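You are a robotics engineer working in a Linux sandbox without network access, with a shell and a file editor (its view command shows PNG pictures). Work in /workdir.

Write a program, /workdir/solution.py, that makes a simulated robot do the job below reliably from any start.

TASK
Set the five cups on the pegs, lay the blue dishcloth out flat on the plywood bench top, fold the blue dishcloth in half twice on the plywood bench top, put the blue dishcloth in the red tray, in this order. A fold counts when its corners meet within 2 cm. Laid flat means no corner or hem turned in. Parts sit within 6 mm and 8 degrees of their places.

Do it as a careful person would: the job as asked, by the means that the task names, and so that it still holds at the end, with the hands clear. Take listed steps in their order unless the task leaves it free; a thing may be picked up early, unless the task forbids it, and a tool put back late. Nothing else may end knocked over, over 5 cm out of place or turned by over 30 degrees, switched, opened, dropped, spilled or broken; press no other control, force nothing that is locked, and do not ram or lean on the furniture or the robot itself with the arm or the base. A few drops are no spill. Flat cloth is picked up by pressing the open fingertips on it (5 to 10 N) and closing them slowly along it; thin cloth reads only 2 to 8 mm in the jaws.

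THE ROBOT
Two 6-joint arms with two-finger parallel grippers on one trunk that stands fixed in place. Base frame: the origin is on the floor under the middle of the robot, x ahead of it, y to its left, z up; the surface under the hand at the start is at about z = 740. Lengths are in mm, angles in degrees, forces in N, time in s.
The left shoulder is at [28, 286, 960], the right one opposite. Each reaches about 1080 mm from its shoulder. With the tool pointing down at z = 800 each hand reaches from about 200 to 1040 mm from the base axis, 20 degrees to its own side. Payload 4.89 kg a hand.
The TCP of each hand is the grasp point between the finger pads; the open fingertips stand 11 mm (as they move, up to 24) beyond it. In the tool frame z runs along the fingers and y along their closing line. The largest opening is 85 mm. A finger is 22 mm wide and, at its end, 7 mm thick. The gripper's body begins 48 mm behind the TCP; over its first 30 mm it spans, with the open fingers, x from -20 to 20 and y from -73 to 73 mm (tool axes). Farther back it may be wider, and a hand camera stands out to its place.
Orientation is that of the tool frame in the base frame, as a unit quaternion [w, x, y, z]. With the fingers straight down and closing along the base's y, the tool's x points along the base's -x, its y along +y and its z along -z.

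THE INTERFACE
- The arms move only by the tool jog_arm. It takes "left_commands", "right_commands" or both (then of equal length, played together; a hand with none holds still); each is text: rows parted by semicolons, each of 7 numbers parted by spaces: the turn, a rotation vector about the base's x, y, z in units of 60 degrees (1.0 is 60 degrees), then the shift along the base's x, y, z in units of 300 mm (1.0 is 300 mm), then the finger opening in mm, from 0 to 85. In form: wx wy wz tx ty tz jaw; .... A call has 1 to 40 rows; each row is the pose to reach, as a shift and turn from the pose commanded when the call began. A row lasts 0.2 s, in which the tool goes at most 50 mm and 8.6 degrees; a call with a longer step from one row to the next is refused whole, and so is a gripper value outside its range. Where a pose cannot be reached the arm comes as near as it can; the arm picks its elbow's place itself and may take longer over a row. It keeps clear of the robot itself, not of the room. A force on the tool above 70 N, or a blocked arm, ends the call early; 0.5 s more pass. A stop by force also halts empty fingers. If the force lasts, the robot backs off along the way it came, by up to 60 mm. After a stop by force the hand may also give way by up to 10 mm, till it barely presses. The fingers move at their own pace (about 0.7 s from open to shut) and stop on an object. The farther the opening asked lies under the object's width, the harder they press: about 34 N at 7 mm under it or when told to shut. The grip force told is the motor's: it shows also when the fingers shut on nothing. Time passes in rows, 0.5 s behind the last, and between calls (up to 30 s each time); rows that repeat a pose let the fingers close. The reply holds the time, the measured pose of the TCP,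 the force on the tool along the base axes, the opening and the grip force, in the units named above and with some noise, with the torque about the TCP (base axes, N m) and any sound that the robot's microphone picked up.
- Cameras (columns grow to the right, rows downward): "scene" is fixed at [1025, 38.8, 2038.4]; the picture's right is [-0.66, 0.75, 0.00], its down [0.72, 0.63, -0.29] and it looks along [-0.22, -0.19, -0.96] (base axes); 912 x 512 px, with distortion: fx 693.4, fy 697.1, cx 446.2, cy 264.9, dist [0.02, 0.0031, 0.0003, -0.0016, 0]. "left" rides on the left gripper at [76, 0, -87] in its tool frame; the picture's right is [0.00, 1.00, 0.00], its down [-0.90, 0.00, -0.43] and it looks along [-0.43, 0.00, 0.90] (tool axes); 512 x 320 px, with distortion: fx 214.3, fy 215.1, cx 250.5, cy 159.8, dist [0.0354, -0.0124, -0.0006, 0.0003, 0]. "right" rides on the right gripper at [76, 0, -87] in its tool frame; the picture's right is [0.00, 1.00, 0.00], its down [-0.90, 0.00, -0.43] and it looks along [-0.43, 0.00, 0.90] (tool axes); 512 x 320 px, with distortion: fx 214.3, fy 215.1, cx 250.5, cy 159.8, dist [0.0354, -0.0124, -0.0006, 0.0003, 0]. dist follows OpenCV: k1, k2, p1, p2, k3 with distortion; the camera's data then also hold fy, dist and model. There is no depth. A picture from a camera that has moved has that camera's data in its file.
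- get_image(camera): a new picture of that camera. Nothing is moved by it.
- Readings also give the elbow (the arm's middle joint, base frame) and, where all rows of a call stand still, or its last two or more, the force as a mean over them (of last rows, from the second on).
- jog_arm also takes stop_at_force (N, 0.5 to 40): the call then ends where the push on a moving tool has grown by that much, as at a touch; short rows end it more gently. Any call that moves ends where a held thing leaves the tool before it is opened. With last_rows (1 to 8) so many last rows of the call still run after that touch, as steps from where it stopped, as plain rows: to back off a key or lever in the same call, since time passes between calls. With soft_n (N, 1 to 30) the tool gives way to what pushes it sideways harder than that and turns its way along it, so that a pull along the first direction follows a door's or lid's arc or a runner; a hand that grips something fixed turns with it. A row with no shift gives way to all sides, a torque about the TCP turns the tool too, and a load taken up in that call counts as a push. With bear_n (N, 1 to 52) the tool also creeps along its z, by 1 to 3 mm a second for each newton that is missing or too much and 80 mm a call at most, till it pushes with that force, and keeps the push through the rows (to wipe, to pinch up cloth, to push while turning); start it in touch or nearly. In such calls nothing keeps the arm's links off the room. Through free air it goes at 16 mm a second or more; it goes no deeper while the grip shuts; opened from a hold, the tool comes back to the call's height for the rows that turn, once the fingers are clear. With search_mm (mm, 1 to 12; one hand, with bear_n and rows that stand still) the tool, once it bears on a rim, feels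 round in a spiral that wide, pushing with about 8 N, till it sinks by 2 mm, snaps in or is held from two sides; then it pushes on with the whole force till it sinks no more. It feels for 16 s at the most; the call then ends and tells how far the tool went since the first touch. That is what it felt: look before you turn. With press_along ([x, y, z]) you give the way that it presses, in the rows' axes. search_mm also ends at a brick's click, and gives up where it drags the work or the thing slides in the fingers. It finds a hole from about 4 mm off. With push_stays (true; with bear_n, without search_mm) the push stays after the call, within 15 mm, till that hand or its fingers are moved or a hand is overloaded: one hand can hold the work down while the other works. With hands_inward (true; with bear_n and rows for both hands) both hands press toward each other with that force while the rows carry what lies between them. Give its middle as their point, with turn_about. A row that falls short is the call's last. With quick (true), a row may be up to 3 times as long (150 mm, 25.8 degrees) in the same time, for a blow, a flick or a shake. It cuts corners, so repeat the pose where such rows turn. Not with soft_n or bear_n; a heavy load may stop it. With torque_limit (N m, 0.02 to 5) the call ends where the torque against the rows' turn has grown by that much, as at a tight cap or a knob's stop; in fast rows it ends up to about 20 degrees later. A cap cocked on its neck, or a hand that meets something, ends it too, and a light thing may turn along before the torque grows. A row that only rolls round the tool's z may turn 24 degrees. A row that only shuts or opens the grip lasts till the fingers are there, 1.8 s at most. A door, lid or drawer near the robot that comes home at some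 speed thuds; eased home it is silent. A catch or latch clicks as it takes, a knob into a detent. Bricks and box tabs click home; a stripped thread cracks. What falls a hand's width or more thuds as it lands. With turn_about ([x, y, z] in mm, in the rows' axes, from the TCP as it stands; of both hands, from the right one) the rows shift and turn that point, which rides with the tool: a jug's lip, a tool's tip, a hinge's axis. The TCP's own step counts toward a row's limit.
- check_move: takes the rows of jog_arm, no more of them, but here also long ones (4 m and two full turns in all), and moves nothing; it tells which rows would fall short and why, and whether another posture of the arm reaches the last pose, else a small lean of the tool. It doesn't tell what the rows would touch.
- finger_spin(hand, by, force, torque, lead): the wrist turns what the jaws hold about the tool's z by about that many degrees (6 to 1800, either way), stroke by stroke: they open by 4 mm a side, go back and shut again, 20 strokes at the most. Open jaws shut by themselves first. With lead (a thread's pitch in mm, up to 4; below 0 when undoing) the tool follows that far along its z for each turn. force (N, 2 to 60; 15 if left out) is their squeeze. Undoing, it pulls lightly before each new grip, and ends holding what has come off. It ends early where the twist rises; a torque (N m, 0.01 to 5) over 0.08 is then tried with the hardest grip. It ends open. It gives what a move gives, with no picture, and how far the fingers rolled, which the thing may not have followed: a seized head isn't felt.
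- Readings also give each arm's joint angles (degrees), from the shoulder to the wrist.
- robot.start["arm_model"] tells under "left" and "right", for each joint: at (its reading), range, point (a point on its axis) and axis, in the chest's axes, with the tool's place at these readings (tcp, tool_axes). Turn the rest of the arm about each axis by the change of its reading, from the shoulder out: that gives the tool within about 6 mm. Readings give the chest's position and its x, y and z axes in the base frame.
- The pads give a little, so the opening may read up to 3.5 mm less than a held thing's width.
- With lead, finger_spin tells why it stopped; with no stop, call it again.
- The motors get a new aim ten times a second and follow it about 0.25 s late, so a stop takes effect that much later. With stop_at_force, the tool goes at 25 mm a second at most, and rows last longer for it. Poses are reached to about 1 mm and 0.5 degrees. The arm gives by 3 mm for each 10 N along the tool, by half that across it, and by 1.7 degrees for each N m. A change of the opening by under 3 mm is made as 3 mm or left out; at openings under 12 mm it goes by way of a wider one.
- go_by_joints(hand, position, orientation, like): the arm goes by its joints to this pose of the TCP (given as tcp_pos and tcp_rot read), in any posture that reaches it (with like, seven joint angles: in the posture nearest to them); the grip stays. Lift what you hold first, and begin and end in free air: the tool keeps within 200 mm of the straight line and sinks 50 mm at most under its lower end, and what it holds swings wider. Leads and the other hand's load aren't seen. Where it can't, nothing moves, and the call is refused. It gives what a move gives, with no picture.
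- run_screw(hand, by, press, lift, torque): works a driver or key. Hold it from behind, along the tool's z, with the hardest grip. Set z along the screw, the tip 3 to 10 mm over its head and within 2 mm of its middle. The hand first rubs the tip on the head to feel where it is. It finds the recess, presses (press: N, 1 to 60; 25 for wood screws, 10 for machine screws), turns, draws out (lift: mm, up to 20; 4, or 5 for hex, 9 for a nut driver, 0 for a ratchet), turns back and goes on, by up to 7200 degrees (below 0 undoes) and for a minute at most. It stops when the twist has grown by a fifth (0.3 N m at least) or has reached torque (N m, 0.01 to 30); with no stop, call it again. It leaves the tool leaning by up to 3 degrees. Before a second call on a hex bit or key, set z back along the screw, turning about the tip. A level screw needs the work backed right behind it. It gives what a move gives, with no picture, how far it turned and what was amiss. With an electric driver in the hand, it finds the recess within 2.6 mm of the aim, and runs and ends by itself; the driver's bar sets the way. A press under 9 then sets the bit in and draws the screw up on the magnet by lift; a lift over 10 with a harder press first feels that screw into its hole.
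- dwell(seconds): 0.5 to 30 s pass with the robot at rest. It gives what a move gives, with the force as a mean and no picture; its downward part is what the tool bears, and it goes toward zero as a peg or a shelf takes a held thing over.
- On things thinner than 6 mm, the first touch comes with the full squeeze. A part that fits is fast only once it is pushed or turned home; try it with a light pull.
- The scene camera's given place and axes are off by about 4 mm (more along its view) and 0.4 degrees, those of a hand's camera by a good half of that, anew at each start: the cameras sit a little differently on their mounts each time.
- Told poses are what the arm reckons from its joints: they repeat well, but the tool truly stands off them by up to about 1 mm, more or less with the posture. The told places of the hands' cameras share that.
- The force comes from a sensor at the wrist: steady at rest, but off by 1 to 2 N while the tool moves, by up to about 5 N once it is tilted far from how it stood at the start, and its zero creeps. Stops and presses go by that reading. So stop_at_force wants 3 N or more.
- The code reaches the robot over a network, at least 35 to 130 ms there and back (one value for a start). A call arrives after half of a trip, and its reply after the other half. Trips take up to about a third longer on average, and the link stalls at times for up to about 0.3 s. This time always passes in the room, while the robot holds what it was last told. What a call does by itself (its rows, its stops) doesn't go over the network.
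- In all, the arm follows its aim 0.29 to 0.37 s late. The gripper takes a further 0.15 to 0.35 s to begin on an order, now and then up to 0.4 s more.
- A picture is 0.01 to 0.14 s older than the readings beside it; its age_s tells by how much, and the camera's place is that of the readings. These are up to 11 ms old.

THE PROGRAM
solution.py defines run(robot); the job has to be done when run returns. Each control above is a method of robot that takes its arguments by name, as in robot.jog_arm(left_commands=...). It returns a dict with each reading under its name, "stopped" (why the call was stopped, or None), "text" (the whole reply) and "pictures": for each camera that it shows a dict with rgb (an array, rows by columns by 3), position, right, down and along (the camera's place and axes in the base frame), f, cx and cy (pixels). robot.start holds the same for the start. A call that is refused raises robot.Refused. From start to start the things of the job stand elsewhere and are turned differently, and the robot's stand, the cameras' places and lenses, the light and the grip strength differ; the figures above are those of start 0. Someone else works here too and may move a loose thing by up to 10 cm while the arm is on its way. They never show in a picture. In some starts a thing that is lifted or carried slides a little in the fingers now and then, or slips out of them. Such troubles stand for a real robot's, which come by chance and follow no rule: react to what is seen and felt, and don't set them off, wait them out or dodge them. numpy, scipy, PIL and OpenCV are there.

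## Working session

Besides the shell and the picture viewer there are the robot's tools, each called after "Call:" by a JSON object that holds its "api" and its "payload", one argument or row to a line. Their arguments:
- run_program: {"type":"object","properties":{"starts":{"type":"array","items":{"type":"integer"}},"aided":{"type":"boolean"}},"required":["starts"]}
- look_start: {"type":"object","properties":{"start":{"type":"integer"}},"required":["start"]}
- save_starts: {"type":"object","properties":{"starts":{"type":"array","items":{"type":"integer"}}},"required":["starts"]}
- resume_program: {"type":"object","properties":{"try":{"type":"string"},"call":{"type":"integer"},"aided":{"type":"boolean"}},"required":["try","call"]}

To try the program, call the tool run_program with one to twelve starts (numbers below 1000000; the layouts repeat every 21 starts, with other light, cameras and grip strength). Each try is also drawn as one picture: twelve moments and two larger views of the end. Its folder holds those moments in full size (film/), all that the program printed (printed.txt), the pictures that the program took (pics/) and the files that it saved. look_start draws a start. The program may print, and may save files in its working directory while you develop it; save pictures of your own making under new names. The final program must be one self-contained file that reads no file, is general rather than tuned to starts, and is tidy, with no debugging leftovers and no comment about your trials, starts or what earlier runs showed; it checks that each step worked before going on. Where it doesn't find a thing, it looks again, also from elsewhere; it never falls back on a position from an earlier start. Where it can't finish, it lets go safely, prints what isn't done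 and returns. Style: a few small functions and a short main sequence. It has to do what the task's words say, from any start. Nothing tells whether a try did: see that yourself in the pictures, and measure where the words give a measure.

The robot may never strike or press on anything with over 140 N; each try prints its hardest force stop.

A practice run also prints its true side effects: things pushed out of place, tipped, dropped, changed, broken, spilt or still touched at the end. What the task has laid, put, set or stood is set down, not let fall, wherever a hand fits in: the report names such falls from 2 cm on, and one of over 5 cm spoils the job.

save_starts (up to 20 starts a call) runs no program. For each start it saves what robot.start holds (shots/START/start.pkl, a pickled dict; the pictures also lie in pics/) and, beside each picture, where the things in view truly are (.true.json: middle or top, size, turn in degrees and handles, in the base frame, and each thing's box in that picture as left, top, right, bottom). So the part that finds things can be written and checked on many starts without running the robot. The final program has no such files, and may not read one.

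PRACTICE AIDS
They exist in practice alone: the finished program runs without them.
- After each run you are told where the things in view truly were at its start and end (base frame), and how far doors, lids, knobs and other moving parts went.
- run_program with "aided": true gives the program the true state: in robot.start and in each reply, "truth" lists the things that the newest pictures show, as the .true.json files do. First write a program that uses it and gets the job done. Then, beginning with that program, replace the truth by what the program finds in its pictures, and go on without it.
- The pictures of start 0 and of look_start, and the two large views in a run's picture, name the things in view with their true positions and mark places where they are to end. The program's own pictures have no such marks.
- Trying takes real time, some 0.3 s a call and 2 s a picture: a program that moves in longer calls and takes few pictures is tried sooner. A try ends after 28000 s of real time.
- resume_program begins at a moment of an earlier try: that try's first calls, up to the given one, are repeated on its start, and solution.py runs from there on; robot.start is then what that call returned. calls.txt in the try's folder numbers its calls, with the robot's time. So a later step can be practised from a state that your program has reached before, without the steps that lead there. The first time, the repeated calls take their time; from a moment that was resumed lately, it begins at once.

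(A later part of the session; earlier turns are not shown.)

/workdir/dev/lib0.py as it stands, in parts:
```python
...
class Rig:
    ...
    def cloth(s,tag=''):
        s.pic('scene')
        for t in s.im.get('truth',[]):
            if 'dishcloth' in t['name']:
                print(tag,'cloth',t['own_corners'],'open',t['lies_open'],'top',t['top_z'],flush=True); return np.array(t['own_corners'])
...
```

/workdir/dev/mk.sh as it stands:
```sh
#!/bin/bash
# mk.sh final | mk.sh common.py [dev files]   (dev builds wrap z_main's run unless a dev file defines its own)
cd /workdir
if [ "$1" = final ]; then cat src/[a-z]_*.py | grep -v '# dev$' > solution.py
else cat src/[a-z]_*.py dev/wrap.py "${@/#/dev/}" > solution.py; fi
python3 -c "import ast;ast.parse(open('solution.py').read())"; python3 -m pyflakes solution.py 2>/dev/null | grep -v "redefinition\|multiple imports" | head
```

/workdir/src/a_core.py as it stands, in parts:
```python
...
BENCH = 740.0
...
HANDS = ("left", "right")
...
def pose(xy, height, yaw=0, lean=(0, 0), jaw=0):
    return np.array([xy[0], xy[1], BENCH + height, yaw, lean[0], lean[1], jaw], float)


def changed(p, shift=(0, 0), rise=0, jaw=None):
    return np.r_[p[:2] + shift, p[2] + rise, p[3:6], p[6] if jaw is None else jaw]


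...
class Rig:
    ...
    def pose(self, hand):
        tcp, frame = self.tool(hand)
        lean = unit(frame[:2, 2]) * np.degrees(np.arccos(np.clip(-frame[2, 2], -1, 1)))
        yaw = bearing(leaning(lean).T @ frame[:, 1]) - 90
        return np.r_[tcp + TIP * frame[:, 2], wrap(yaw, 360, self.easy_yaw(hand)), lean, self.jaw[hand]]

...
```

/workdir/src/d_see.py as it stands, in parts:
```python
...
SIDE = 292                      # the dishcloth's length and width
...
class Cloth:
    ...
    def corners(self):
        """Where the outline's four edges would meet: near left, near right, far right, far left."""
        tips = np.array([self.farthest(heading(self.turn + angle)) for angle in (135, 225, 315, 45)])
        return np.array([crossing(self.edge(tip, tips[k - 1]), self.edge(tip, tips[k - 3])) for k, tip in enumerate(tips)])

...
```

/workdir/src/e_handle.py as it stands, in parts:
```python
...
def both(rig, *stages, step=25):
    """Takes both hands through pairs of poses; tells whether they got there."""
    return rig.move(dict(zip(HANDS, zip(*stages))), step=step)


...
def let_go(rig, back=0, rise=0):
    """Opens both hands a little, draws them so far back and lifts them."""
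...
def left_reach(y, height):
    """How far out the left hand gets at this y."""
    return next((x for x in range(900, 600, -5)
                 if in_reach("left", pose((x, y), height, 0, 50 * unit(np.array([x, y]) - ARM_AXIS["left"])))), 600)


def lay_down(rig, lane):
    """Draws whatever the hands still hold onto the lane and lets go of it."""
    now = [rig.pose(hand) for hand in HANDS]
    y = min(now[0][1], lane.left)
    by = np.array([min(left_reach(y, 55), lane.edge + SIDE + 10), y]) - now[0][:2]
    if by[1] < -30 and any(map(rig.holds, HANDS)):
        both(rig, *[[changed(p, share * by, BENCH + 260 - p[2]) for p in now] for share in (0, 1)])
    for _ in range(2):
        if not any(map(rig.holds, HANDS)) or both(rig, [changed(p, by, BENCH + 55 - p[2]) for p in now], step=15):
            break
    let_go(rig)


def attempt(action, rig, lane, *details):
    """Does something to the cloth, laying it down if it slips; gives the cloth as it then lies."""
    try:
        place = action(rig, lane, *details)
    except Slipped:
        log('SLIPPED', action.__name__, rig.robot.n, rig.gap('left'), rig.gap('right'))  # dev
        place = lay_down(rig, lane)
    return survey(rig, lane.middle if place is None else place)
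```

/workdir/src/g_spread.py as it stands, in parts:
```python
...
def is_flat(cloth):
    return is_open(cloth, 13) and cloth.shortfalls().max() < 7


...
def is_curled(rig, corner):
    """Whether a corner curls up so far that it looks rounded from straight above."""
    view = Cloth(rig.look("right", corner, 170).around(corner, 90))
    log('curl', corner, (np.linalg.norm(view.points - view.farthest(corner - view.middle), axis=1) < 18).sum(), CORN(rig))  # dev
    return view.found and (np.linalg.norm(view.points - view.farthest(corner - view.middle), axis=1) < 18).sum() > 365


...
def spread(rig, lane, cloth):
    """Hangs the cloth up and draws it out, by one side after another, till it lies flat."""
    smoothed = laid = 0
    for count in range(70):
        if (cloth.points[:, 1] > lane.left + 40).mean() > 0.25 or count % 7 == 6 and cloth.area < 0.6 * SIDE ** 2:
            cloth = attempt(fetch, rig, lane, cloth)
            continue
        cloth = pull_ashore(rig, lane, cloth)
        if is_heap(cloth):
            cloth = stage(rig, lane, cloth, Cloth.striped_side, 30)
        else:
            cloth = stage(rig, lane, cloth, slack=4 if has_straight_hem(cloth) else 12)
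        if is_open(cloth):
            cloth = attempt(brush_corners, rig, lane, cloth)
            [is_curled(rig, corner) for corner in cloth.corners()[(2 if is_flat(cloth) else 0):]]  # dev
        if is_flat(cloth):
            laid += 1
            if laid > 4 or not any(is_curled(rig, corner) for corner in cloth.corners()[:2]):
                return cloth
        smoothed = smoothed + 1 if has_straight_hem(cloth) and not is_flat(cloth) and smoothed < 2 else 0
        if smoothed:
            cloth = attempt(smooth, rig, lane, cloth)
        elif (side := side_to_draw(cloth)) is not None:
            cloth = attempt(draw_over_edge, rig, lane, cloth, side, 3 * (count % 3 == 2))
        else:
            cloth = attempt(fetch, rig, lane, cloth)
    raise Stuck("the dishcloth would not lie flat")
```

```bash
cd /workdir; python3 - <<'E'
import re
p='src/e_handle.py'; s=open(p).read()
old=s[s.index('def lay_down'):s.index('def attempt')]
new='''def lay_down(rig, lane):
    """Draws whatever the shut hands may still hold onto the lane and lets go of it."""
    if not any(rig.jaw.values()):
        now = [rig.pose(hand) for hand in HANDS]
        y = min(now[0][1], lane.left)
        by = np.array([min(left_reach(y, 55), lane.edge + SIDE + 10), y]) - now[0][:2]
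        if by[1] < -30:
            both(rig, *[[changed(p, share * by, BENCH + 260 - p[2]) for p in now] for share in (0, 1)])
        for _ in range(3):
            if both(rig, [changed(p, by, BENCH + 55 - p[2]) for p in now], step=15):
                break
    let_go(rig)


'''
s=s.replace(old,new); open(p,'w').write(s)
p='src/g_spread.py'; s=open(p).read()
s=s.replace(".sum() > 365",".sum() > 350")
s=s.replace("            [is_curled(rig, corner) for corner in cloth.corners()[(2 if is_flat(cloth) else 0):]]  # dev\n","")
open(p,'w').write(s)
E
cat src/b_find.py src/c_cups.py
```

```text
# ---------------------------------------------------------------- the rigid things

CUP_HEIGHT, CUP_MOUTH, CUP_BASE = 40, 21, 16
DOWN = np.array([0, 0, -1.0])
RACK = (275, 60, 12)            # the drainer's board
PEG_PITCH = 55
TRAY = 214


def box_outline(size, out=0):
    """Points spaced along a rectangle's outline, `out` mm outside it."""
    a, b = size[0] / 2, size[1] / 2
    along, across = np.linspace(3 - a, a - 3, 60), np.linspace(3 - b, b - 3, 28)
    return np.vstack([np.c_[along, np.full_like(along, s * (b + out))] for s in (1, -1)]
                     + [np.c_[np.full_like(across, s * (a + out)), across] for s in (1, -1)])


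def placed(points, place):
    """Points given in a thing's own axes, with the thing at x, y and turn."""
    return turned(points, place[2]) + place[:2]


def fit_box(plan, layer, size, turns):
    """Where a rectangle of about this size best covers the layer: x, y and turn, and how well."""
    coarse = cv2.resize(layer.astype(np.float32), None, fx=plan.cell / 4, fy=plan.cell / 4, interpolation=cv2.INTER_AREA)
    reach = np.arange(-44, 45) * 4.0
    grid = np.stack(np.meshgrid(reach, reach, indexing="ij"), -1)
    best = (-np.inf, None)
    for turn in turns:
        beyond = np.maximum(abs(grid @ heading(turn)) - size[0] / 2, abs(grid @ heading(turn + 90)) - size[1] / 2)
        kernel = ((beyond < 0) * 1.0 - ((beyond > 2) & (beyond < 18))).astype(np.float32)
        score = cv2.filter2D(coarse, -1, kernel, borderType=cv2.BORDER_CONSTANT)
        index = np.unravel_index(score.argmax(), score.shape)
        if score[index] > best[0]:
            best = score[index], np.r_[plan.low + 4 * np.array(index) + 2, turn, 1]
    inside, outside = (np.vstack([box_outline(size, s * d) for d in (1, 3, 5, 7)]) for s in (-1, 1))

    def misfit(place):
        scale = np.clip(place[3], 0.95, 1.05)
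        return plan.at(layer, placed(outside * scale, place)).mean() - plan.at(layer, placed(inside * scale, place)).mean()

    found = optimize.minimize(misfit, best[1], method="Nelder-Mead",
                              options={"initial_simplex": best[1] + np.vstack([np.zeros(4), np.diag([4, 4, 2, 0.02])])})
    return found.x[:3], -found.fun


def find_rack(picture, near=None):
    plan = picture.plan(*WORK_AREA, RACK[2] - 2, 2) if near is None else picture.around(near[:2], 260, RACK[2] - 2)
    turns = range(0, 180, 4) if near is None else near[2] + np.arange(-32, 33, 4)
    known = plan.seen & ~plan.grown(plan.green(), 2)
    place, fit = fit_box(plan, (plan.paleness() - 0.5) * known, RACK, turns)
    return place if fit > 0.3 else None


def find_tray(picture):
    """The tray's x, y and turn."""
    plan = picture.plan(*WORK_AREA, 20, 2)
    red = ndimage.binary_fill_holes(plan.closed(plan.red() & (plan.xy[..., 0] > 620), 6))
    for blob in plan.blobs(plan.opened(red, 14), 20000):
        centre, size, turn = cv2.minAreaRect(plan.xy[blob].astype(np.float32))
        if TRAY - 29 < min(size) and max(size) < TRAY + 36:
            return np.r_[centre, wrap(turn, 90)]
    return None


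def find_edge(plan):
    """The x of the bench's near edge, in a plan whose far quarter lies on the bench."""
    far = np.s_[-len(plan.seen) // 4:]
    if plan.wood[far].sum() <= 0.2 * plan.seen[far].sum():
        return None
    colour = np.dstack([plan.r, plan.g, plan.b])
    alike = np.exp(-((colour - np.median(colour[far][plan.wood[far]], axis=0)) ** 2).sum(-1) / 0.5)
    rise = np.convolve(alike.sum(1) / (plan.seen.sum(1) + 1), np.repeat([1, -1], 8), "valid")
    return plan.low[0] + rise.argmax() + 7.5 if rise.max() > 2 else None


def cup_outline(picture, xy, mouth):
    """The outline of a cup at this place with its mouth that way, in a plan at its half height."""
    middle, across = np.r_[xy, BENCH + CUP_HEIGHT / 2], unit(np.cross(mouth, (1, 1, 1)))
    ring = np.array([heading(angle) for angle in range(0, 360, 15)]) @ [across, np.cross(mouth, across)]
    rays = np.vstack([mouth * CUP_HEIGHT / 2 + CUP_MOUTH * ring, CUP_BASE * ring - mouth * CUP_HEIGHT / 2]) + middle - picture.eye
    flat = picture.eye[:2] + rays[:, :2] * (middle[2] - picture.eye[2]) / rays[:, 2:]
    return cv2.convexHull(flat.astype(np.float32))[:, 0]


def fit_cup(picture, points, mouth):
    """How badly a cup with its mouth that way matches these points of a plan, and where it would be."""
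    xy = middle = points.mean(0)
    for _ in range(3):
        outline = cup_outline(picture, xy, mouth)
        moments = cv2.moments(outline)
        xy = xy + middle - np.array([moments["m10"], moments["m01"]]) / moments["m00"]
    ways = np.array([heading(angle) for angle in range(0, 360, 10)]).T
    excess = (points @ ways).max(0) - (outline @ ways).max(0)
    return excess.std() + 0.3 * abs(excess.mean()), xy


def find_cups(picture, low=WORK_AREA[0], high=WORK_AREA[1]):
    """The cups that are seen whole and alone: the place of each and the way of its mouth."""
    plan = picture.plan(low, high, CUP_HEIGHT / 2)
    mouths = [DOWN, -DOWN] + [np.r_[heading(angle), 0] for angle in range(0, 360, 10)]
    cups = []
    for blob in plan.blobs(plan.opened(plan.green(), 9), 700):
        if blob.sum() < 3000 and plan.seen[plan.grown(blob, 8) & ~blob].mean() > 0.85 and plan.on_bench[blob].mean() > 0.4:
            fits = [(*fit_cup(picture, plan.xy[blob], mouth), mouth) for mouth in mouths]
            misfit, xy, mouth = min(fits, key=lambda fit: fit[0] + 0.3 * (fit[2] is not DOWN))
            if misfit < 3.5:
                cups.append((xy, mouth))
    return cups

# ---------------------------------------------------------------- the cups

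def overviews(rig):
    """Pictures of the bench: from the fixed camera first, then from a hand at several places."""
    rig.rest(*HANDS)
    yield rig.picture("scene")
    for xy in ((720, -220), (900, -130), (880, -450), (700, -480), (700, 30)):
        yield rig.look("right", xy, 350)


def search(rig, finder, name):
    for picture in overviews(rig):
        found = finder(picture)
        if found is not None:
            return found
    raise Stuck(f"the {name} was not found")


def pegs_of(rack):
    return sorted(placed([(k * PEG_PITCH, 0) for k in range(-2, 3)], rack), key=lambda xy: -xy[1])


def inspect_rack(rig, hand, rack, jaw=85):
    """The drainer's place, seen from close by, and its free pegs from left to right."""
    for _ in range(3):
        picture = rig.look(hand, rack[:2], 200, wrap(rack[2] - 90, 180), jaw)
        found = find_rack(picture, rack)
        if found is not None and norm(found[:2] - rack[:2]) < 30:
            tops = picture.around(found[:2], 160, RACK[2] + CUP_HEIGHT)
            ring = np.array([8 * heading(a) for a in range(0, 360, 45)])
            return found, [peg for peg in pegs_of(found) if tops.at(tops.green(), peg + ring).mean() < 0.6]
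        rack = found if found is not None else search(rig, find_rack, "drainer")
    raise Stuck("the drainer could not be seen from close by")


def loose(cups, rack):
    return [(xy, mouth) for xy, mouth in cups if min(norm(xy - peg) for peg in pegs_of(rack)) > 32]


def freest_yaw(picture, xy, near):
    """The yaw at which the open fingers keep farthest from the cup's neighbours."""
    plan = picture.around(xy, 90)
    others = plan.opened(plan.seen & ~plan.wood & plan.on_bench, 5)
    others &= np.linalg.norm(plan.xy - xy, axis=-1) > 29
    room = np.minimum(ndimage.distance_transform_edt(~others), 18) if others.any() else np.ones(others.shape)
    fingers = [(a, s * b) for a in (-11, 0, 11) for b in (31, 38, 46) for s in (1, -1)]
    knuckles = [(a, b) for a in (-15, 0, 15) for b in (-66, -56, 56, 66)]

    def merit(yaw):
        low, high = (plan.at(room, placed(part, np.r_[xy, yaw])).min() for part in (fingers, knuckles))
        return low + 0.3 * high - abs(yaw - near) / 90

    return max(near - np.sign(near) * np.arange(0, 180, 10), key=merit)


def seating_yaw(hand, rack):
    return wrap(rack[2], 180, 75 if hand == "right" else -75)


def take_cup(rig, hand, xy, rack):
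    """Grips the cup that is near this place and lifts it; gives the way of its mouth, or None if it isn't held."""
    for _ in range(3):
        picture = rig.look(hand, xy, 200)
        cups = loose(find_cups(picture, xy - 170, xy + 170), rack)
        if not cups:
            return None
        aim, (xy, mouth) = xy, min(cups, key=lambda cup: norm(cup[0] - xy))
        if norm(xy - aim) < 25:
            break
    log('cup', xy, mouth)  # dev
    easy = rig.easy_yaw(hand)
    if mouth[2]:
        grasp = pose(xy, 14, freest_yaw(picture, xy, seating_yaw(hand, rack)), jaw=58)
    else:
        grasp = pose(xy, 7, easy + np.clip(wrap(bearing(-mouth) - easy), -163, 163), jaw=58)
    rig.travel(hand, changed(grasp, rise=42), over=88)
    if rig.go(hand, grasp, step=5, stop_at_force=5):
        rig.grip(28, hand)
        if 30 < rig.gap(hand) < 45:
            rig.go(hand, changed(rig.pose(hand), rise=96 if xy[1] > 0 else 60), step=25)
            return mouth if rig.holds(hand) else None
        rig.grip(58, hand)
    rig.go(hand, changed(grasp, rise=80))
    return None


def put_down(rig, hand, tilt=0):
    """Sets the held thing down at the bench's front, tilted by so much: its side next to the camera goes down."""
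    now = rig.pose(hand)
    xy = np.array([WORK_AREA[0][0] + 88, np.clip(now[1], -450, 30)])
    if rig.go(hand, changed(now, rise=30), pose(xy, 100, jaw=28), pose(xy, 75, 0, (tilt, 0), 28)):
        rig.touch(hand, 70)
        rig.grip(58, hand)
    rig.go(hand, changed(rig.pose(hand), rise=70), pose(xy, 130, jaw=58))


def seat_cup(rig, hand, rack, free):
    """Lowers the held cup over the leftmost free peg, or else puts it down."""
    for _ in range(2):
        above = pose(free[0], 74, seating_yaw(hand, rack), jaw=28)
        if not rig.go(hand, changed(above, rise=max(0, rig.pose(hand)[2] - above[2])), above, above):
            break
        rig.touch(hand, 54, force=4)
        if rig.pose(hand)[2] - BENCH < 42:
            rig.grip(50, hand)
            rig.go(hand, changed(rig.pose(hand), rise=60))
            break
        rig.go(hand, above)
        rack, free = inspect_rack(rig, hand, rack, jaw=28)
        if not free:
            break
    if rig.holds(hand):
        put_down(rig, hand)


def loose_cups(rig, rack):
    """The cups that aren't on pegs, from left to right."""
    close = (rig.look("right", peg, 220) for peg in pegs_of(rack)[::2])
    for picture in chain(overviews(rig), close):
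        if cups := loose(find_cups(picture), rack):
            return sorted((xy for xy, _ in cups), key=lambda xy: -xy[1])
    return []


def set_cups(rig, rack):
    """Sets every cup on a peg, turning those mouth down that have fallen over; gives the drainer's place."""
    for tries_left in range(6, -1, -1):
        rig.rest("left")
        rack, free = inspect_rack(rig, "right", rack)
        if not free:
            return rack
        for xy in loose_cups(rig, rack) if tries_left else ():
            hand = "right" if in_reach("right", pose(xy + 15, 100)) else "left"
            rig.rest("left" if hand == "right" else "right")
            rack, free = inspect_rack(rig, hand, rack)
            mouth = take_cup(rig, hand, xy, rack) if free else None
            if mouth is DOWN:
                seat_cup(rig, hand, rack, free)
            elif mouth is not None:
                put_down(rig, hand, 67)
    raise Stuck(f"{len(free)} of the pegs have no cup")
```

```bash
cd /workdir; dev/mk.sh final; wc -l solution.py; grep -n "log(\|S(rig\|MID\|CORN\|open(\|# dev" solution.py; awk 'length>130' solution.py | wc -l; awk 'length>120' solution.py | wc -l; cp solution.py dev/final_055.py
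```

```text
1189 solution.py
261:        self.r, self.g, self.b = np.moveaxis(np.log(cv2.GaussianBlur(self.rgb.astype(np.float32), (0, 0), 0.8) + 6), 2, 0)
834:def is_open(cloth, short=21):
839:    return is_open(cloth, 13) and cloth.shortfalls().max() < 7
962:        if is_open(cloth):
1
17
```

Call:
{"api": "run_program", "payload": {
  "starts": [127,128,129,130,131,132,133,134,135,136,137,138]
}}

```text
start 127: the program ran to its end; ended at 874 s after 374 calls; force stops 0; side effects: none; picture: runs/055_start127/film.png
truly, at the start (base frame, mm): cup drainer middle [732.0, -141.0, 761.0], turned -91.0 degrees; green dosing cup middle [632.0, -237.0, 760.0], turned 62.0 degrees; green dosing cup middle [636.0, 16.0, 760.0], turned -167.0 degrees; green dosing cup middle [619.0, -165.0, 760.0], turned -178.0 degrees; green dosing cup middle [692.0, -405.0, 760.0], turned -137.0 degrees; green dosing cup middle [652.0, -94.0, 760.0], turned 81.0 degrees; blue dishcloth middle [908.0, -356.0, 760.0], its own corners [[879.0, -285.0, 741.0], [855.0, -410.0, 754.0], [875.0, -400.0, 772.0], [1010.0, -342.0, 741.0]], 24% lying open; plywood bench top top [888.0, -336.0, 740.0], turned -90.0 degrees; cloth tray top [896.0, -95.0, 744.0], turned -90.0 degrees; purple tip cap middle [663.0, 187.0, 748.0], turned -180.0 degrees; white squeeze bottle middle [748.0, 90.0, 778.0], turned -82.0 degrees; black tip cap middle [663.0, 242.0, 748.0], turned -180.0 degrees; pink nozzle middle [728.0, 177.0, 757.0], turned -180.0 degrees; white nozzle middle [728.0, 239.0, 757.0], turned 180.0 degrees; white tip cap middle [663.0, 297.0, 748.0], turned -180.0 degrees; black nozzle middle [728.0, 301.0, 757.0], turned 180.0 degrees
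truly, at the end (base frame, mm): cup drainer middle [732.0, -141.0, 761.0], turned -91.0 degrees; green dosing cup middle [731.0, -196.0, 772.0], turned 112.0 degrees; green dosing cup middle [734.0, -31.0, 772.0], turned -117.0 degrees; green dosing cup middle [732.0, -142.0, 772.0], turned -178.0 degrees; green dosing cup middle [731.0, -251.0, 772.0], turned -137.0 degrees; green dosing cup middle [734.0, -87.0, 772.0], turned 151.0 degrees; blue dishcloth middle [895.0, -96.0, 748.0], its own corners [[822.0, -166.0, 752.0], [821.0, -163.0, 746.0], [827.0, -170.0, 745.0], [825.0, -164.0, 754.0]], 27% lying open; plywood bench top top [888.0, -336.0, 740.0], turned -90.0 degrees; cloth tray top [896.0, -95.0, 744.0], turned -90.0 degrees; black tip cap middle [663.0, 242.0, 748.0], turned -180.0 degrees; purple tip cap middle [663.0, 187.0, 748.0], turned -180.0 degrees; white tip cap middle [663.0, 297.0, 748.0], turned -180.0 degrees; pink tip cap middle [663.0, 352.0, 748.0], turned -180.0 degrees; white nozzle middle [728.0, 239.0, 757.0], turned 180.0 degrees; pink nozzle middle [728.0, 177.0, 757.0], turned -180.0 degrees; black nozzle middle [728.0, 301.0, 757.0], turned 180.0 degrees
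Done.

start 128: the program ran to its end; ended at 1150 s after 537 calls; force stops 0; side effects: none; picture: runs/055_start128/film.png
truly, at the start (base frame, mm): cup drainer middle [714.0, -146.0, 761.0], turned -88.0 degrees; green dosing cup middle [676.0, 117.0, 760.0], turned 152.0 degrees; green dosing cup middle [634.0, -15.0, 760.0], turned 141.0 degrees; green dosing cup middle [642.0, -132.0, 760.0], turned 175.0 degrees; green dosing cup middle [637.0, -238.0, 760.0], turned -93.0 degrees; green dosing cup middle [705.0, -387.0, 760.0], turned -1.0 degrees; blue dishcloth middle [950.0, -340.0, 756.0], its own corners [[910.0, -286.0, 741.0], [892.0, -412.0, 763.0], [962.0, -446.0, 741.0], [1015.0, -217.0, 741.0]], 34% lying open; plywood bench top top [888.0, -336.0, 740.0], turned -90.0 degrees; cloth tray top [896.0, -95.0, 744.0], turned -90.0 degrees; white squeeze bottle middle [748.0, 90.0, 778.0], turned -82.0 degrees; purple tip cap middle [663.0, 187.0, 748.0], turned -180.0 degrees; pink nozzle middle [728.0, 177.0, 757.0], turned -180.0 degrees; black tip cap middle [663.0, 242.0, 748.0], turned -180.0 degrees; white nozzle middle [728.0, 239.0, 757.0], turned 180.0 degrees; white tip cap middle [663.0, 297.0, 748.0], turned -180.0 degrees; purple squeeze bottle middle [838.0, 90.0, 778.0], turned -101.0 degrees
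truly, at the end (base frame, mm): cup drainer middle [714.0, -146.0, 761.0], turned -88.0 degrees; green dosing cup middle [709.0, -34.0, 772.0], turned -160.0 degrees; green dosing cup middle [711.0, -89.0, 772.0], turned -138.0 degrees; green dosing cup middle [713.0, -145.0, 772.0], turned -104.0 degrees; green dosing cup middle [714.0, -199.0, 772.0], turned -22.0 degrees; green dosing cup middle [715.0, -256.0, 772.0], turned -1.0 degrees; blue dishcloth middle [894.0, -87.0, 749.0], its own corners [[820.0, -154.0, 745.0], [823.0, -157.0, 751.0], [819.0, -157.0, 749.0], [815.0, -143.0, 747.0]], 26% lying open; plywood bench top top [888.0, -336.0, 740.0], turned -90.0 degrees; cloth tray top [896.0, -95.0, 744.0], turned -90.0 degrees; black tip cap middle [663.0, 242.0, 748.0], turned -180.0 degrees; purple tip cap middle [663.0, 187.0, 748.0], turned -180.0 degrees; white tip cap middle [663.0, 297.0, 748.0], turned -180.0 degrees; pink tip cap middle [663.0, 352.0, 748.0], turned -180.0 degrees; white nozzle middle [728.0, 239.0, 757.0], turned 180.0 degrees; pink nozzle middle [728.0, 177.0, 757.0], turned -180.0 degrees; black nozzle middle [728.0, 301.0, 757.0], turned 180.0 degrees
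Done.

start 129: the program ran to its end; ended at 754 s after 348 calls; force stops 0; side effects: none; picture: runs/055_start129/film.png
truly, at the start (base frame, mm): cup drainer middle [716.0, -174.0, 761.0], turned -89.0 degrees; green dosing cup middle [618.0, -107.0, 760.0], turned -83.0 degrees; green dosing cup middle [643.0, -15.0, 760.0], turned -84.0 degrees; green dosing cup middle [643.0, -192.0, 760.0], turned 169.0 degrees; green dosing cup middle [690.0, -500.0, 760.0], turned -122.0 degrees; green dosing cup middle [615.0, -288.0, 760.0], turned -71.0 degrees; blue dishcloth middle [902.0, -394.0, 757.0], its own corners [[843.0, -327.0, 741.0], [847.0, -463.0, 755.0], [915.0, -522.0, 741.0], [990.0, -342.0, 741.0]], 32% lying open; plywood bench top top [888.0, -386.0, 740.0], turned -90.0 degrees; cloth tray top [896.0, -145.0, 744.0], turned -90.0 degrees; purple tip cap middle [663.0, 137.0, 748.0], turned -180.0 degrees; white squeeze bottle middle [748.0, 40.0, 778.0], turned -82.0 degrees; pink nozzle middle [728.0, 127.0, 757.0], turned -180.0 degrees; black tip cap middle [663.0, 192.0, 748.0], turned -180.0 degrees; white nozzle middle [728.0, 189.0, 757.0], turned 180.0 degrees; white tip cap middle [663.0, 247.0, 748.0], turned -180.0 degrees; black nozzle middle [728.0, 251.0, 757.0], turned 180.0 degrees
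truly, at the end (base frame, mm): cup drainer middle [716.0, -174.0, 761.0], turned -89.0 degrees; green dosing cup middle [715.0, -122.0, 772.0], turned 38.0 degrees; green dosing cup middle [713.0, -67.0, 772.0], turned 55.0 degrees; green dosing cup middle [715.0, -174.0, 772.0], turned -110.0 degrees; green dosing cup middle [719.0, -284.0, 772.0], turned -123.0 degrees; green dosing cup middle [718.0, -228.0, 772.0], turned -31.0 degrees; blue dishcloth middle [895.0, -145.0, 748.0], its own corners [[823.0, -212.0, 754.0], [823.0, -214.0, 745.0], [823.0, -214.0, 747.0], [821.0, -211.0, 747.0]], 27% lying open; plywood bench top top [888.0, -386.0, 740.0], turned -90.0 degrees; cloth tray top [896.0, -145.0, 744.0], turned -90.0 degrees; white tip cap middle [663.0, 247.0, 748.0], turned -180.0 degrees; black tip cap middle [663.0, 192.0, 748.0], turned -180.0 degrees; pink tip cap middle [663.0, 302.0, 748.0], turned -180.0 degrees; purple tip cap middle [663.0, 137.0, 748.0], turned -180.0 degrees; black nozzle middle [728.0, 251.0, 757.0], turned 180.0 degrees; white nozzle middle [728.0, 189.0, 757.0], turned 180.0 degrees; purple nozzle middle [728.0, 313.0, 757.0], turned -180.0 degrees
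Done.

start 130: the program ran to its end; ended at 730 s after 328 calls; force stops 0; side effects: none; picture: runs/055_start130/film.png
truly, at the start (base frame, mm): cup drainer middle [718.0, -106.0, 761.0], turned -90.0 degrees; green dosing cup middle [689.0, 96.0, 760.0], turned 87.0 degrees; green dosing cup middle [638.0, -96.0, 760.0], turned -94.0 degrees; green dosing cup middle [619.0, -10.0, 760.0], turned 152.0 degrees; green dosing cup middle [650.0, -184.0, 760.0], turned -176.0 degrees; green dosing cup middle [648.0, -367.0, 760.0], turned 86.0 degrees; blue dishcloth middle [888.0, -305.0, 758.0], its own corners [[865.0, -251.0, 741.0], [816.0, -388.0, 742.0], [846.0, -371.0, 742.0], [993.0, -279.0, 741.0]], 29% lying open; plywood bench top top [888.0, -337.0, 740.0], turned -90.0 degrees; cloth tray top [896.0, -95.0, 744.0], turned -90.0 degrees; white squeeze bottle middle [748.0, 90.0, 778.0], turned -82.0 degrees; purple tip cap middle [663.0, 187.0, 748.0], turned 180.0 degrees; pink nozzle middle [728.0, 177.0, 757.0], turned 180.0 degrees; black tip cap middle [663.0, 242.0, 748.0], turned 180.0 degrees; white nozzle middle [728.0, 239.0, 757.0], turned 180.0 degrees; purple squeeze bottle middle [838.0, 90.0, 778.0], turned -101.0 degrees; white tip cap middle [663.0, 297.0, 748.0], turned 180.0 degrees
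truly, at the end (base frame, mm): cup drainer middle [718.0, -106.0, 761.0], turned -90.0 degrees; green dosing cup middle [717.0, 5.0, 772.0], turned -153.0 degrees; green dosing cup middle [716.0, -105.0, 772.0], turned 15.0 degrees; green dosing cup middle [717.0, -50.0, 772.0], turned -88.0 degrees; green dosing cup middle [718.0, -160.0, 772.0], turned -85.0 degrees; green dosing cup middle [718.0, -215.0, 772.0], turned 86.0 degrees; blue dishcloth middle [893.0, -97.0, 748.0], its own corners [[824.0, -168.0, 750.0], [824.0, -168.0, 745.0], [824.0, -166.0, 748.0], [821.0, -165.0, 750.0]], 27% lying open; plywood bench top top [888.0, -337.0, 740.0], turned -90.0 degrees; cloth tray top [896.0, -95.0, 744.0], turned -90.0 degrees; black tip cap middle [663.0, 242.0, 748.0], turned 180.0 degrees; purple tip cap middle [663.0, 187.0, 748.0], turned 180.0 degrees; white tip cap middle [663.0, 297.0, 748.0], turned 180.0 degrees; pink tip cap middle [663.0, 352.0, 748.0], turned 180.0 degrees; white nozzle middle [728.0, 239.0, 757.0], turned 180.0 degrees; pink nozzle middle [728.0, 177.0, 757.0], turned 180.0 degrees; black nozzle middle [728.0, 301.0, 757.0], turned 180.0 degrees
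Done.

start 131: the program ran to its end; ended at 921 s after 420 calls; force stops 0; side effects: none; picture: runs/055_start131/film.png
truly, at the start (base frame, mm): cup drainer middle [716.0, -350.0, 761.0], turned 94.0 degrees; green dosing cup middle [731.0, -52.0, 760.0], turned -77.0 degrees; green dosing cup middle [718.0, 22.0, 760.0], turned -125.0 degrees; green dosing cup middle [627.0, -28.0, 760.0], turned 130.0 degrees; green dosing cup middle [651.0, -103.0, 760.0], turned -119.0 degrees; green dosing cup middle [630.0, -339.0, 760.0], turned 140.0 degrees; blue dishcloth middle [878.0, -332.0, 761.0], its own corners [[833.0, -263.0, 741.0], [816.0, -376.0, 762.0], [839.0, -397.0, 763.0], [975.0, -305.0, 741.0]], 26% lying open; plywood bench top top [888.0, -336.0, 740.0], turned -90.0 degrees; cloth tray top [896.0, -95.0, 744.0], turned -90.0 degrees; white squeeze bottle middle [748.0, 90.0, 778.0], turned -82.0 degrees; purple tip cap middle [663.0, 187.0, 748.0], turned -180.0 degrees; pink nozzle middle [728.0, 177.0, 757.0], turned -180.0 degrees; purple squeeze bottle middle [838.0, 90.0, 778.0], turned -101.0 degrees; black tip cap middle [663.0, 242.0, 748.0], turned -180.0 degrees; white nozzle middle [728.0, 239.0, 757.0], turned 180.0 degrees; white tip cap middle [663.0, 297.0, 748.0], turned -180.0 degrees
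truly, at the end (base frame, mm): cup drainer middle [713.0, -349.0, 761.0], turned 94.0 degrees; green dosing cup middle [711.0, -348.0, 772.0], turned 3.0 degrees; green dosing cup middle [703.0, -241.0, 772.0], turned 23.0 degrees; green dosing cup middle [707.0, -294.0, 772.0], turned 131.0 degrees; green dosing cup middle [716.0, -404.0, 772.0], turned -118.0 degrees; green dosing cup middle [719.0, -459.0, 772.0], turned -150.0 degrees; blue dishcloth middle [892.0, -93.0, 748.0], its own corners [[814.0, -159.0, 750.0], [821.0, -164.0, 747.0], [822.0, -164.0, 745.0], [819.0, -156.0, 755.0]], 26% lying open; plywood bench top top [888.0, -336.0, 740.0], turned -90.0 degrees; cloth tray top [896.0, -95.0, 744.0], turned -90.0 degrees; black tip cap middle [663.0, 242.0, 748.0], turned -180.0 degrees; purple tip cap middle [663.0, 187.0, 748.0], turned -180.0 degrees; white tip cap middle [663.0, 297.0, 748.0], turned -180.0 degrees; pink tip cap middle [663.0, 352.0, 748.0], turned -180.0 degrees; white nozzle middle [728.0, 239.0, 757.0], turned 180.0 degrees; pink nozzle middle [728.0, 177.0, 757.0], turned -180.0 degrees; black nozzle middle [728.0, 301.0, 757.0], turned 180.0 degrees
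Done.

start 132: the program ran to its end; ended at 277 s after 170 calls; force stops 0; side effects: none; picture: runs/055_start132/film.png
truly, at the start (base frame, mm): cup drainer middle [730.0, -128.0, 761.0], turned -86.0 degrees; green dosing cup middle [645.0, 11.0, 760.0], turned 175.0 degrees; green dosing cup middle [619.0, -70.0, 760.0], turned 177.0 degrees; green dosing cup middle [611.0, -367.0, 760.0], turned -148.0 degrees; green dosing cup middle [614.0, -153.0, 760.0], turned 132.0 degrees; green dosing cup middle [643.0, -289.0, 760.0], turned -144.0 degrees; blue dishcloth middle [845.0, -321.0, 760.0], its own corners [[820.0, -253.0, 741.0], [790.0, -352.0, 750.0], [810.0, -328.0, 780.0], [963.0, -328.0, 741.0]], 26% lying open; plywood bench top top [888.0, -336.0, 740.0], turned -90.0 degrees; cloth tray top [896.0, -95.0, 744.0], turned -90.0 degrees; white squeeze bottle middle [748.0, 90.0, 778.0], turned -82.0 degrees; purple tip cap middle [663.0, 187.0, 748.0], turned -180.0 degrees; pink nozzle middle [728.0, 177.0, 757.0], turned -180.0 degrees; black tip cap middle [663.0, 242.0, 748.0], turned -180.0 degrees; white nozzle middle [728.0, 239.0, 757.0], turned 180.0 degrees; purple squeeze bottle middle [838.0, 90.0, 778.0], turned -101.0 degrees; white tip cap middle [663.0, 297.0, 748.0], turned -180.0 degrees
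truly, at the end (base frame, mm): cup drainer middle [730.0, -128.0, 761.0], turned -86.0 degrees; green dosing cup middle [720.0, -16.0, 772.0], turned -37.0 degrees; green dosing cup middle [724.0, -73.0, 772.0], turned -143.0 degrees; green dosing cup middle [736.0, -239.0, 772.0], turned -148.0 degrees; green dosing cup middle [728.0, -128.0, 772.0], turned 133.0 degrees; green dosing cup middle [732.0, -183.0, 772.0], turned -125.0 degrees; blue dishcloth middle [845.0, -321.0, 760.0], its own corners [[820.0, -253.0, 741.0], [790.0, -352.0, 750.0], [810.0, -328.0, 780.0], [963.0, -328.0, 741.0]], 26% lying open; plywood bench top top [888.0, -336.0, 740.0], turned -90.0 degrees; cloth tray top [896.0, -95.0, 744.0], turned -90.0 degrees; black tip cap middle [663.0, 242.0, 748.0], turned -180.0 degrees; purple tip cap middle [663.0, 187.0, 748.0], turned -180.0 degrees; white tip cap middle [663.0, 297.0, 748.0], turned -180.0 degrees; pink tip cap middle [663.0, 352.0, 748.0], turned -180.0 degrees; white nozzle middle [728.0, 239.0, 757.0], turned 180.0 degrees; pink nozzle middle [728.0, 177.0, 757.0], turned -180.0 degrees; black nozzle middle [728.0, 301.0, 757.0], turned 180.0 degrees
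Stopped: 3 of the pegs have no cup.
Not done: setting the cups on the pegs, laying the dishcloth out flat, the first fold, the second fold, putting the dishcloth in the tray.

start 133: the program ran to its end; ended at 800 s after 368 calls; force stops 0; side effects: none; picture: runs/055_start133/film.png
truly, at the start (base frame, mm): cup drainer middle [722.0, -207.0, 761.0], turned -85.0 degrees; green dosing cup middle [667.0, -17.0, 760.0], turned 26.0 degrees; green dosing cup middle [627.0, -103.0, 760.0], turned 141.0 degrees; green dosing cup middle [629.0, -192.0, 760.0], turned -34.0 degrees; green dosing cup middle [729.0, -397.0, 760.0], turned 175.0 degrees; green dosing cup middle [617.0, -378.0, 760.0], turned 130.0 degrees; blue dishcloth middle [851.0, -465.0, 760.0], its own corners [[811.0, -388.0, 741.0], [801.0, -515.0, 752.0], [816.0, -528.0, 756.0], [949.0, -445.0, 741.0]], 28% lying open; plywood bench top top [888.0, -436.0, 740.0], turned -90.0 degrees; cloth tray top [896.0, -195.0, 744.0], turned -90.0 degrees; purple tip cap middle [663.0, 87.0, 748.0], turned -180.0 degrees; black tip cap middle [663.0, 142.0, 748.0], turned -180.0 degrees; pink nozzle middle [728.0, 77.0, 757.0], turned -180.0 degrees; white squeeze bottle middle [748.0, -10.0, 778.0], turned -82.0 degrees; white tip cap middle [663.0, 197.0, 748.0], turned -180.0 degrees; white nozzle middle [728.0, 139.0, 757.0], turned 180.0 degrees; black nozzle middle [728.0, 201.0, 757.0], turned 180.0 degrees
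truly, at the end (base frame, mm): cup drainer middle [723.0, -207.0, 761.0], turned -85.0 degrees; green dosing cup middle [714.0, -97.0, 772.0], turned 26.0 degrees; green dosing cup middle [719.0, -152.0, 772.0], turned -160.0 degrees; green dosing cup middle [724.0, -207.0, 772.0], turned 36.0 degrees; green dosing cup middle [734.0, -318.0, 772.0], turned -35.0 degrees; green dosing cup middle [729.0, -260.0, 772.0], turned 131.0 degrees; blue dishcloth middle [894.0, -192.0, 748.0], its own corners [[823.0, -260.0, 757.0], [819.0, -259.0, 757.0], [821.0, -260.0, 749.0], [822.0, -257.0, 745.0]], 26% lying open; plywood bench top top [888.0, -436.0, 740.0], turned -90.0 degrees; cloth tray top [896.0, -195.0, 744.0], turned -90.0 degrees; pink tip cap middle [663.0, 252.0, 748.0], turned -180.0 degrees; white tip cap middle [663.0, 197.0, 748.0], turned -180.0 degrees; black tip cap middle [663.0, 142.0, 748.0], turned -180.0 degrees; purple tip cap middle [663.0, 87.0, 748.0], turned -180.0 degrees; black nozzle middle [728.0, 201.0, 757.0], turned 180.0 degrees; purple nozzle middle [728.0, 263.0, 757.0], turned -180.0 degrees; white nozzle middle [728.0, 139.0, 757.0], turned 180.0 degrees
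Done.

start 134: the program ran to its end; ended at 2899 s after 1666 calls; force stops 0; side effects: none; picture: runs/055_start134/film.png
truly, at the start (base frame, mm): cup drainer middle [726.0, -123.0, 761.0], turned -92.0 degrees; green dosing cup middle [625.0, 111.0, 760.0], turned 136.0 degrees; green dosing cup middle [634.0, -73.0, 760.0], turned 176.0 degrees; green dosing cup middle [626.0, -328.0, 760.0], turned -110.0 degrees; green dosing cup middle [688.0, -403.0, 760.0], turned 103.0 degrees; green dosing cup middle [649.0, 14.0, 760.0], turned -111.0 degrees; blue dishcloth middle [841.0, -367.0, 761.0], its own corners [[804.0, -311.0, 741.0], [785.0, -432.0, 763.0], [799.0, -430.0, 777.0], [941.0, -324.0, 741.0]], 27% lying open; plywood bench top top [888.0, -336.0, 740.0], turned -90.0 degrees; cloth tray top [896.0, -95.0, 744.0], turned -90.0 degrees; purple tip cap middle [663.0, 187.0, 748.0], turned -180.0 degrees; white squeeze bottle middle [748.0, 90.0, 778.0], turned -82.0 degrees; black tip cap middle [663.0, 242.0, 748.0], turned -180.0 degrees; pink nozzle middle [728.0, 177.0, 757.0], turned -180.0 degrees; white nozzle middle [728.0, 239.0, 757.0], turned 180.0 degrees; white tip cap middle [663.0, 297.0, 748.0], turned -180.0 degrees; black nozzle middle [728.0, 301.0, 757.0], turned 180.0 degrees
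truly, at the end (base frame, mm): cup drainer middle [726.0, -123.0, 761.0], turned -92.0 degrees; green dosing cup middle [728.0, -12.0, 772.0], turned 134.0 degrees; green dosing cup middle [722.0, -231.0, 772.0], turned -154.0 degrees; green dosing cup middle [726.0, -122.0, 772.0], turned -108.0 degrees; green dosing cup middle [723.0, -178.0, 772.0], turned 103.0 degrees; green dosing cup middle [726.0, -65.0, 772.0], turned 30.0 degrees; blue dishcloth middle [743.0, -443.0, 742.0], its own corners [[889.0, -291.0, 745.0], [895.0, -586.0, 741.0], [600.0, -594.0, 741.0], [593.0, -302.0, 741.0]], 100% lying open; plywood bench top top [888.0, -336.0, 740.0], turned -90.0 degrees; cloth tray top [896.0, -95.0, 744.0], turned -90.0 degrees; black tip cap middle [663.0, 242.0, 748.0], turned -180.0 degrees; purple tip cap middle [663.0, 187.0, 748.0], turned -180.0 degrees; white tip cap middle [663.0, 297.0, 748.0], turned -180.0 degrees; pink tip cap middle [663.0, 352.0, 748.0], turned -180.0 degrees; white nozzle middle [728.0, 239.0, 757.0], turned 180.0 degrees; pink nozzle middle [728.0, 177.0, 757.0], turned -180.0 degrees; black nozzle middle [728.0, 301.0, 757.0], turned 180.0 degrees
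Not done: laying the dishcloth out flat, the first fold, the second fold, putting the dishcloth in the tray.

start 135: the program ran to its end; ended at 592 s after 279 calls; force stops 0; side effects: none; picture: runs/055_start135/film.png
truly, at the start (base frame, mm): cup drainer middle [724.0, -110.0, 761.0], turned -84.0 degrees; green dosing cup middle [672.0, 99.0, 760.0], turned 24.0 degrees; green dosing cup middle [628.0, -147.0, 760.0], turned -166.0 degrees; green dosing cup middle [623.0, -215.0, 760.0], turned 166.0 degrees; green dosing cup middle [705.0, -452.0, 760.0], turned -85.0 degrees; green dosing cup middle [658.0, -326.0, 760.0], turned -159.0 degrees; blue dishcloth middle [904.0, -316.0, 759.0], its own corners [[858.0, -259.0, 741.0], [827.0, -387.0, 750.0], [909.0, -411.0, 741.0], [985.0, -247.0, 741.0]], 32% lying open; plywood bench top top [888.0, -336.0, 740.0], turned -90.0 degrees; cloth tray top [896.0, -95.0, 744.0], turned -90.0 degrees; white squeeze bottle middle [748.0, 90.0, 778.0], turned -82.0 degrees; purple tip cap middle [663.0, 187.0, 748.0], turned -180.0 degrees; pink nozzle middle [728.0, 177.0, 757.0], turned -180.0 degrees; black tip cap middle [663.0, 242.0, 748.0], turned -180.0 degrees; white nozzle middle [728.0, 239.0, 757.0], turned 180.0 degrees; purple squeeze bottle middle [838.0, 90.0, 778.0], turned -101.0 degrees; white tip cap middle [663.0, 297.0, 748.0], turned -180.0 degrees
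truly, at the end (base frame, mm): cup drainer middle [724.0, -110.0, 761.0], turned -84.0 degrees; green dosing cup middle [710.0, -1.0, 772.0], turned 75.0 degrees; green dosing cup middle [734.0, -217.0, 772.0], turned -76.0 degrees; green dosing cup middle [716.0, -57.0, 772.0], turned 168.0 degrees; green dosing cup middle [729.0, -166.0, 772.0], turned -85.0 degrees; green dosing cup middle [722.0, -111.0, 772.0], turned -159.0 degrees; blue dishcloth middle [893.0, -93.0, 749.0], its own corners [[819.0, -159.0, 747.0], [818.0, -158.0, 745.0], [820.0, -158.0, 757.0], [819.0, -158.0, 756.0]], 26% lying open; plywood bench top top [888.0, -336.0, 740.0], turned -90.0 degrees; cloth tray top [896.0, -95.0, 744.0], turned -90.0 degrees; black tip cap middle [663.0, 242.0, 748.0], turned -180.0 degrees; purple tip cap middle [663.0, 187.0, 748.0], turned -180.0 degrees; white tip cap middle [663.0, 297.0, 748.0], turned -180.0 degrees; pink tip cap middle [663.0, 352.0, 748.0], turned -180.0 degrees; white nozzle middle [728.0, 239.0, 757.0], turned 180.0 degrees; pink nozzle middle [728.0, 177.0, 757.0], turned -180.0 degrees; black nozzle middle [728.0, 301.0, 757.0], turned 180.0 degrees
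Done.

start 136: the program ran to its end; ended at 653 s after 294 calls; force stops 0; side effects: none; picture: runs/055_start136/film.png
truly, at the start (base frame, mm): cup drainer middle [729.0, -74.0, 761.0], turned -90.0 degrees; green dosing cup middle [650.0, 83.0, 760.0], turned -109.0 degrees; green dosing cup middle [644.0, -39.0, 760.0], turned 168.0 degrees; green dosing cup middle [626.0, -246.0, 760.0], turned 164.0 degrees; green dosing cup middle [633.0, -117.0, 760.0], turned -5.0 degrees; green dosing cup middle [763.0, -376.0, 760.0], turned 152.0 degrees; blue dishcloth middle [848.0, -311.0, 759.0], its own corners [[803.0, -262.0, 741.0], [789.0, -399.0, 747.0], [863.0, -383.0, 744.0], [925.0, -237.0, 741.0]], 30% lying open; plywood bench top top [888.0, -286.0, 740.0], turned -90.0 degrees; cloth tray top [896.0, -45.0, 744.0], turned -90.0 degrees; white squeeze bottle middle [748.0, 140.0, 778.0], turned -82.0 degrees; purple tip cap middle [663.0, 237.0, 748.0], turned -180.0 degrees; pink nozzle middle [728.0, 227.0, 757.0], turned -180.0 degrees; black tip cap middle [663.0, 292.0, 748.0], turned -180.0 degrees; white nozzle middle [728.0, 289.0, 757.0], turned 180.0 degrees; purple squeeze bottle middle [838.0, 140.0, 778.0], turned -101.0 degrees; white tip cap middle [663.0, 347.0, 748.0], turned -180.0 degrees
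truly, at the end (base frame, mm): cup drainer middle [729.0, -74.0, 761.0], turned -90.0 degrees; green dosing cup middle [730.0, 37.0, 772.0], turned -16.0 degrees; green dosing cup middle [729.0, -19.0, 772.0], turned -133.0 degrees; green dosing cup middle [729.0, -130.0, 772.0], turned 165.0 degrees; green dosing cup middle [729.0, -74.0, 772.0], turned 54.0 degrees; green dosing cup middle [729.0, -183.0, 772.0], turned -136.0 degrees; blue dishcloth middle [894.0, -51.0, 748.0], its own corners [[827.0, -122.0, 756.0], [822.0, -121.0, 755.0], [821.0, -120.0, 753.0], [822.0, -115.0, 749.0]], 27% lying open; plywood bench top top [888.0, -286.0, 740.0], turned -90.0 degrees; cloth tray top [896.0, -45.0, 744.0], turned -90.0 degrees; purple tip cap middle [663.0, 237.0, 748.0], turned -180.0 degrees; black tip cap middle [663.0, 292.0, 748.0], turned -180.0 degrees; white tip cap middle [663.0, 347.0, 748.0], turned -180.0 degrees; pink nozzle middle [728.0, 227.0, 757.0], turned -180.0 degrees; white nozzle middle [728.0, 289.0, 757.0], turned 180.0 degrees; pink tip cap middle [663.0, 402.0, 748.0], turned -180.0 degrees; white squeeze bottle middle [748.0, 140.0, 778.0], turned -82.0 degrees
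Done.

start 137: the program ran to its end; ended at 734 s after 338 calls; force stops 0; side effects: none; picture: runs/055_start137/film.png
truly, at the start (base frame, mm): cup drainer middle [723.0, -130.0, 761.0], turned -90.0 degrees; green dosing cup middle [637.0, -48.0, 760.0], turned 104.0 degrees; green dosing cup middle [650.0, -347.0, 760.0], turned 88.0 degrees; green dosing cup middle [669.0, 100.0, 760.0], turned -167.0 degrees; green dosing cup middle [646.0, -171.0, 760.0], turned 178.0 degrees; green dosing cup middle [731.0, -373.0, 760.0], turned 113.0 degrees; blue dishcloth middle [908.0, -380.0, 761.0], its own corners [[873.0, -304.0, 741.0], [842.0, -419.0, 761.0], [870.0, -431.0, 767.0], [1010.0, -368.0, 741.0]], 24% lying open; plywood bench top top [888.0, -336.0, 740.0], turned -90.0 degrees; cloth tray top [896.0, -95.0, 744.0], turned -90.0 degrees; white squeeze bottle middle [748.0, 90.0, 778.0], turned -82.0 degrees; purple tip cap middle [663.0, 187.0, 748.0], turned -180.0 degrees; pink nozzle middle [728.0, 177.0, 757.0], turned -180.0 degrees; black tip cap middle [663.0, 242.0, 748.0], turned -180.0 degrees; purple squeeze bottle middle [838.0, 90.0, 778.0], turned -101.0 degrees; white nozzle middle [728.0, 239.0, 757.0], turned 180.0 degrees
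truly, at the end (base frame, mm): cup drainer middle [726.0, -133.0, 761.0], turned -90.0 degrees; green dosing cup middle [728.0, -81.0, 772.0], turned 168.0 degrees; green dosing cup middle [727.0, -136.0, 772.0], turned 147.0 degrees; green dosing cup middle [728.0, -25.0, 772.0], turned -116.0 degrees; green dosing cup middle [727.0, -246.0, 772.0], turned -106.0 degrees; green dosing cup middle [729.0, -187.0, 772.0], turned 112.0 degrees; blue dishcloth middle [891.0, -101.0, 748.0], its own corners [[828.0, -178.0, 751.0], [828.0, -176.0, 756.0], [822.0, -177.0, 747.0], [818.0, -167.0, 746.0]], 27% lying open; plywood bench top top [888.0, -336.0, 740.0], turned -90.0 degrees; cloth tray top [896.0, -95.0, 744.0], turned -90.0 degrees; black tip cap middle [663.0, 242.0, 748.0], turned -180.0 degrees; purple tip cap middle [663.0, 187.0, 748.0], turned -180.0 degrees; white nozzle middle [728.0, 239.0, 757.0], turned 180.0 degrees; pink nozzle middle [728.0, 177.0, 757.0], turned -180.0 degrees; white squeeze bottle middle [748.0, 90.0, 778.0], turned -82.0 degrees; yellow t-shirt middle [744.0, -785.0, 764.0], its own corners (two of the hem, then the upper outer ends) [[737.0, -755.0, 741.0], [725.0, -777.0, 741.0], [768.0, -834.0, 741.0], [664.0, -768.0, 747.0]], the middle of its top edge [805.0, -784.0, 750.0], 23% lying open; purple squeeze bottle middle [838.0, 90.0, 778.0], turned -101.0 degrees
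Done.

start 138: the program ran to its end; ended at 3131 s after 1518 calls; force stops 0; side effects: none; picture: runs/055_start138/film.png
truly, at the start (base frame, mm): cup drainer middle [723.0, -137.0, 761.0], turned -89.0 degrees; green dosing cup middle [667.0, 76.0, 760.0], turned -103.0 degrees; green dosing cup middle [621.0, 1.0, 760.0], turned 129.0 degrees; green dosing cup middle [689.0, -393.0, 760.0], turned 114.0 degrees; green dosing cup middle [633.0, -91.0, 760.0], turned -34.0 degrees; green dosing cup middle [704.0, -317.0, 760.0], turned -105.0 degrees; blue dishcloth middle [870.0, -401.0, 757.0], its own corners [[861.0, -333.0, 745.0], [782.0, -450.0, 742.0], [828.0, -491.0, 741.0], [976.0, -373.0, 742.0]], 30% lying open; plywood bench top top [888.0, -336.0, 740.0], turned -90.0 degrees; cloth tray top [896.0, -95.0, 744.0], turned -90.0 degrees; purple tip cap middle [663.0, 187.0, 748.0], turned -180.0 degrees; white squeeze bottle middle [748.0, 90.0, 778.0], turned -82.0 degrees; black tip cap middle [663.0, 242.0, 748.0], turned -180.0 degrees; pink nozzle middle [728.0, 177.0, 757.0], turned -180.0 degrees; white nozzle middle [728.0, 239.0, 757.0], turned 180.0 degrees; white tip cap middle [663.0, 297.0, 748.0], turned -180.0 degrees; purple squeeze bottle middle [838.0, 90.0, 778.0], turned -101.0 degrees
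truly, at the end (base frame, mm): cup drainer middle [723.0, -136.0, 761.0], turned -89.0 degrees; green dosing cup middle [722.0, -26.0, 772.0], turned -74.0 degrees; green dosing cup middle [722.0, -80.0, 772.0], turned 179.0 degrees; green dosing cup middle [724.0, -248.0, 772.0], turned 113.0 degrees; green dosing cup middle [723.0, -136.0, 772.0], turned 52.0 degrees; green dosing cup middle [722.0, -192.0, 772.0], turned -105.0 degrees; blue dishcloth middle [895.0, -93.0, 748.0], its own corners [[824.0, -163.0, 753.0], [820.0, -161.0, 753.0], [817.0, -159.0, 752.0], [821.0, -156.0, 746.0]], 27% lying open; plywood bench top top [888.0, -336.0, 740.0], turned -90.0 degrees; cloth tray top [896.0, -95.0, 744.0], turned -90.0 degrees; black tip cap middle [663.0, 242.0, 748.0], turned -180.0 degrees; purple tip cap middle [663.0, 187.0, 748.0], turned -180.0 degrees; white tip cap middle [663.0, 297.0, 748.0], turned -180.0 degrees; pink tip cap middle [663.0, 352.0, 748.0], turned -180.0 degrees; white nozzle middle [728.0, 239.0, 757.0], turned 180.0 degrees; pink nozzle middle [728.0, 177.0, 757.0], turned -180.0 degrees; black nozzle middle [728.0, 301.0, 757.0], turned 180.0 degrees
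Done.
```

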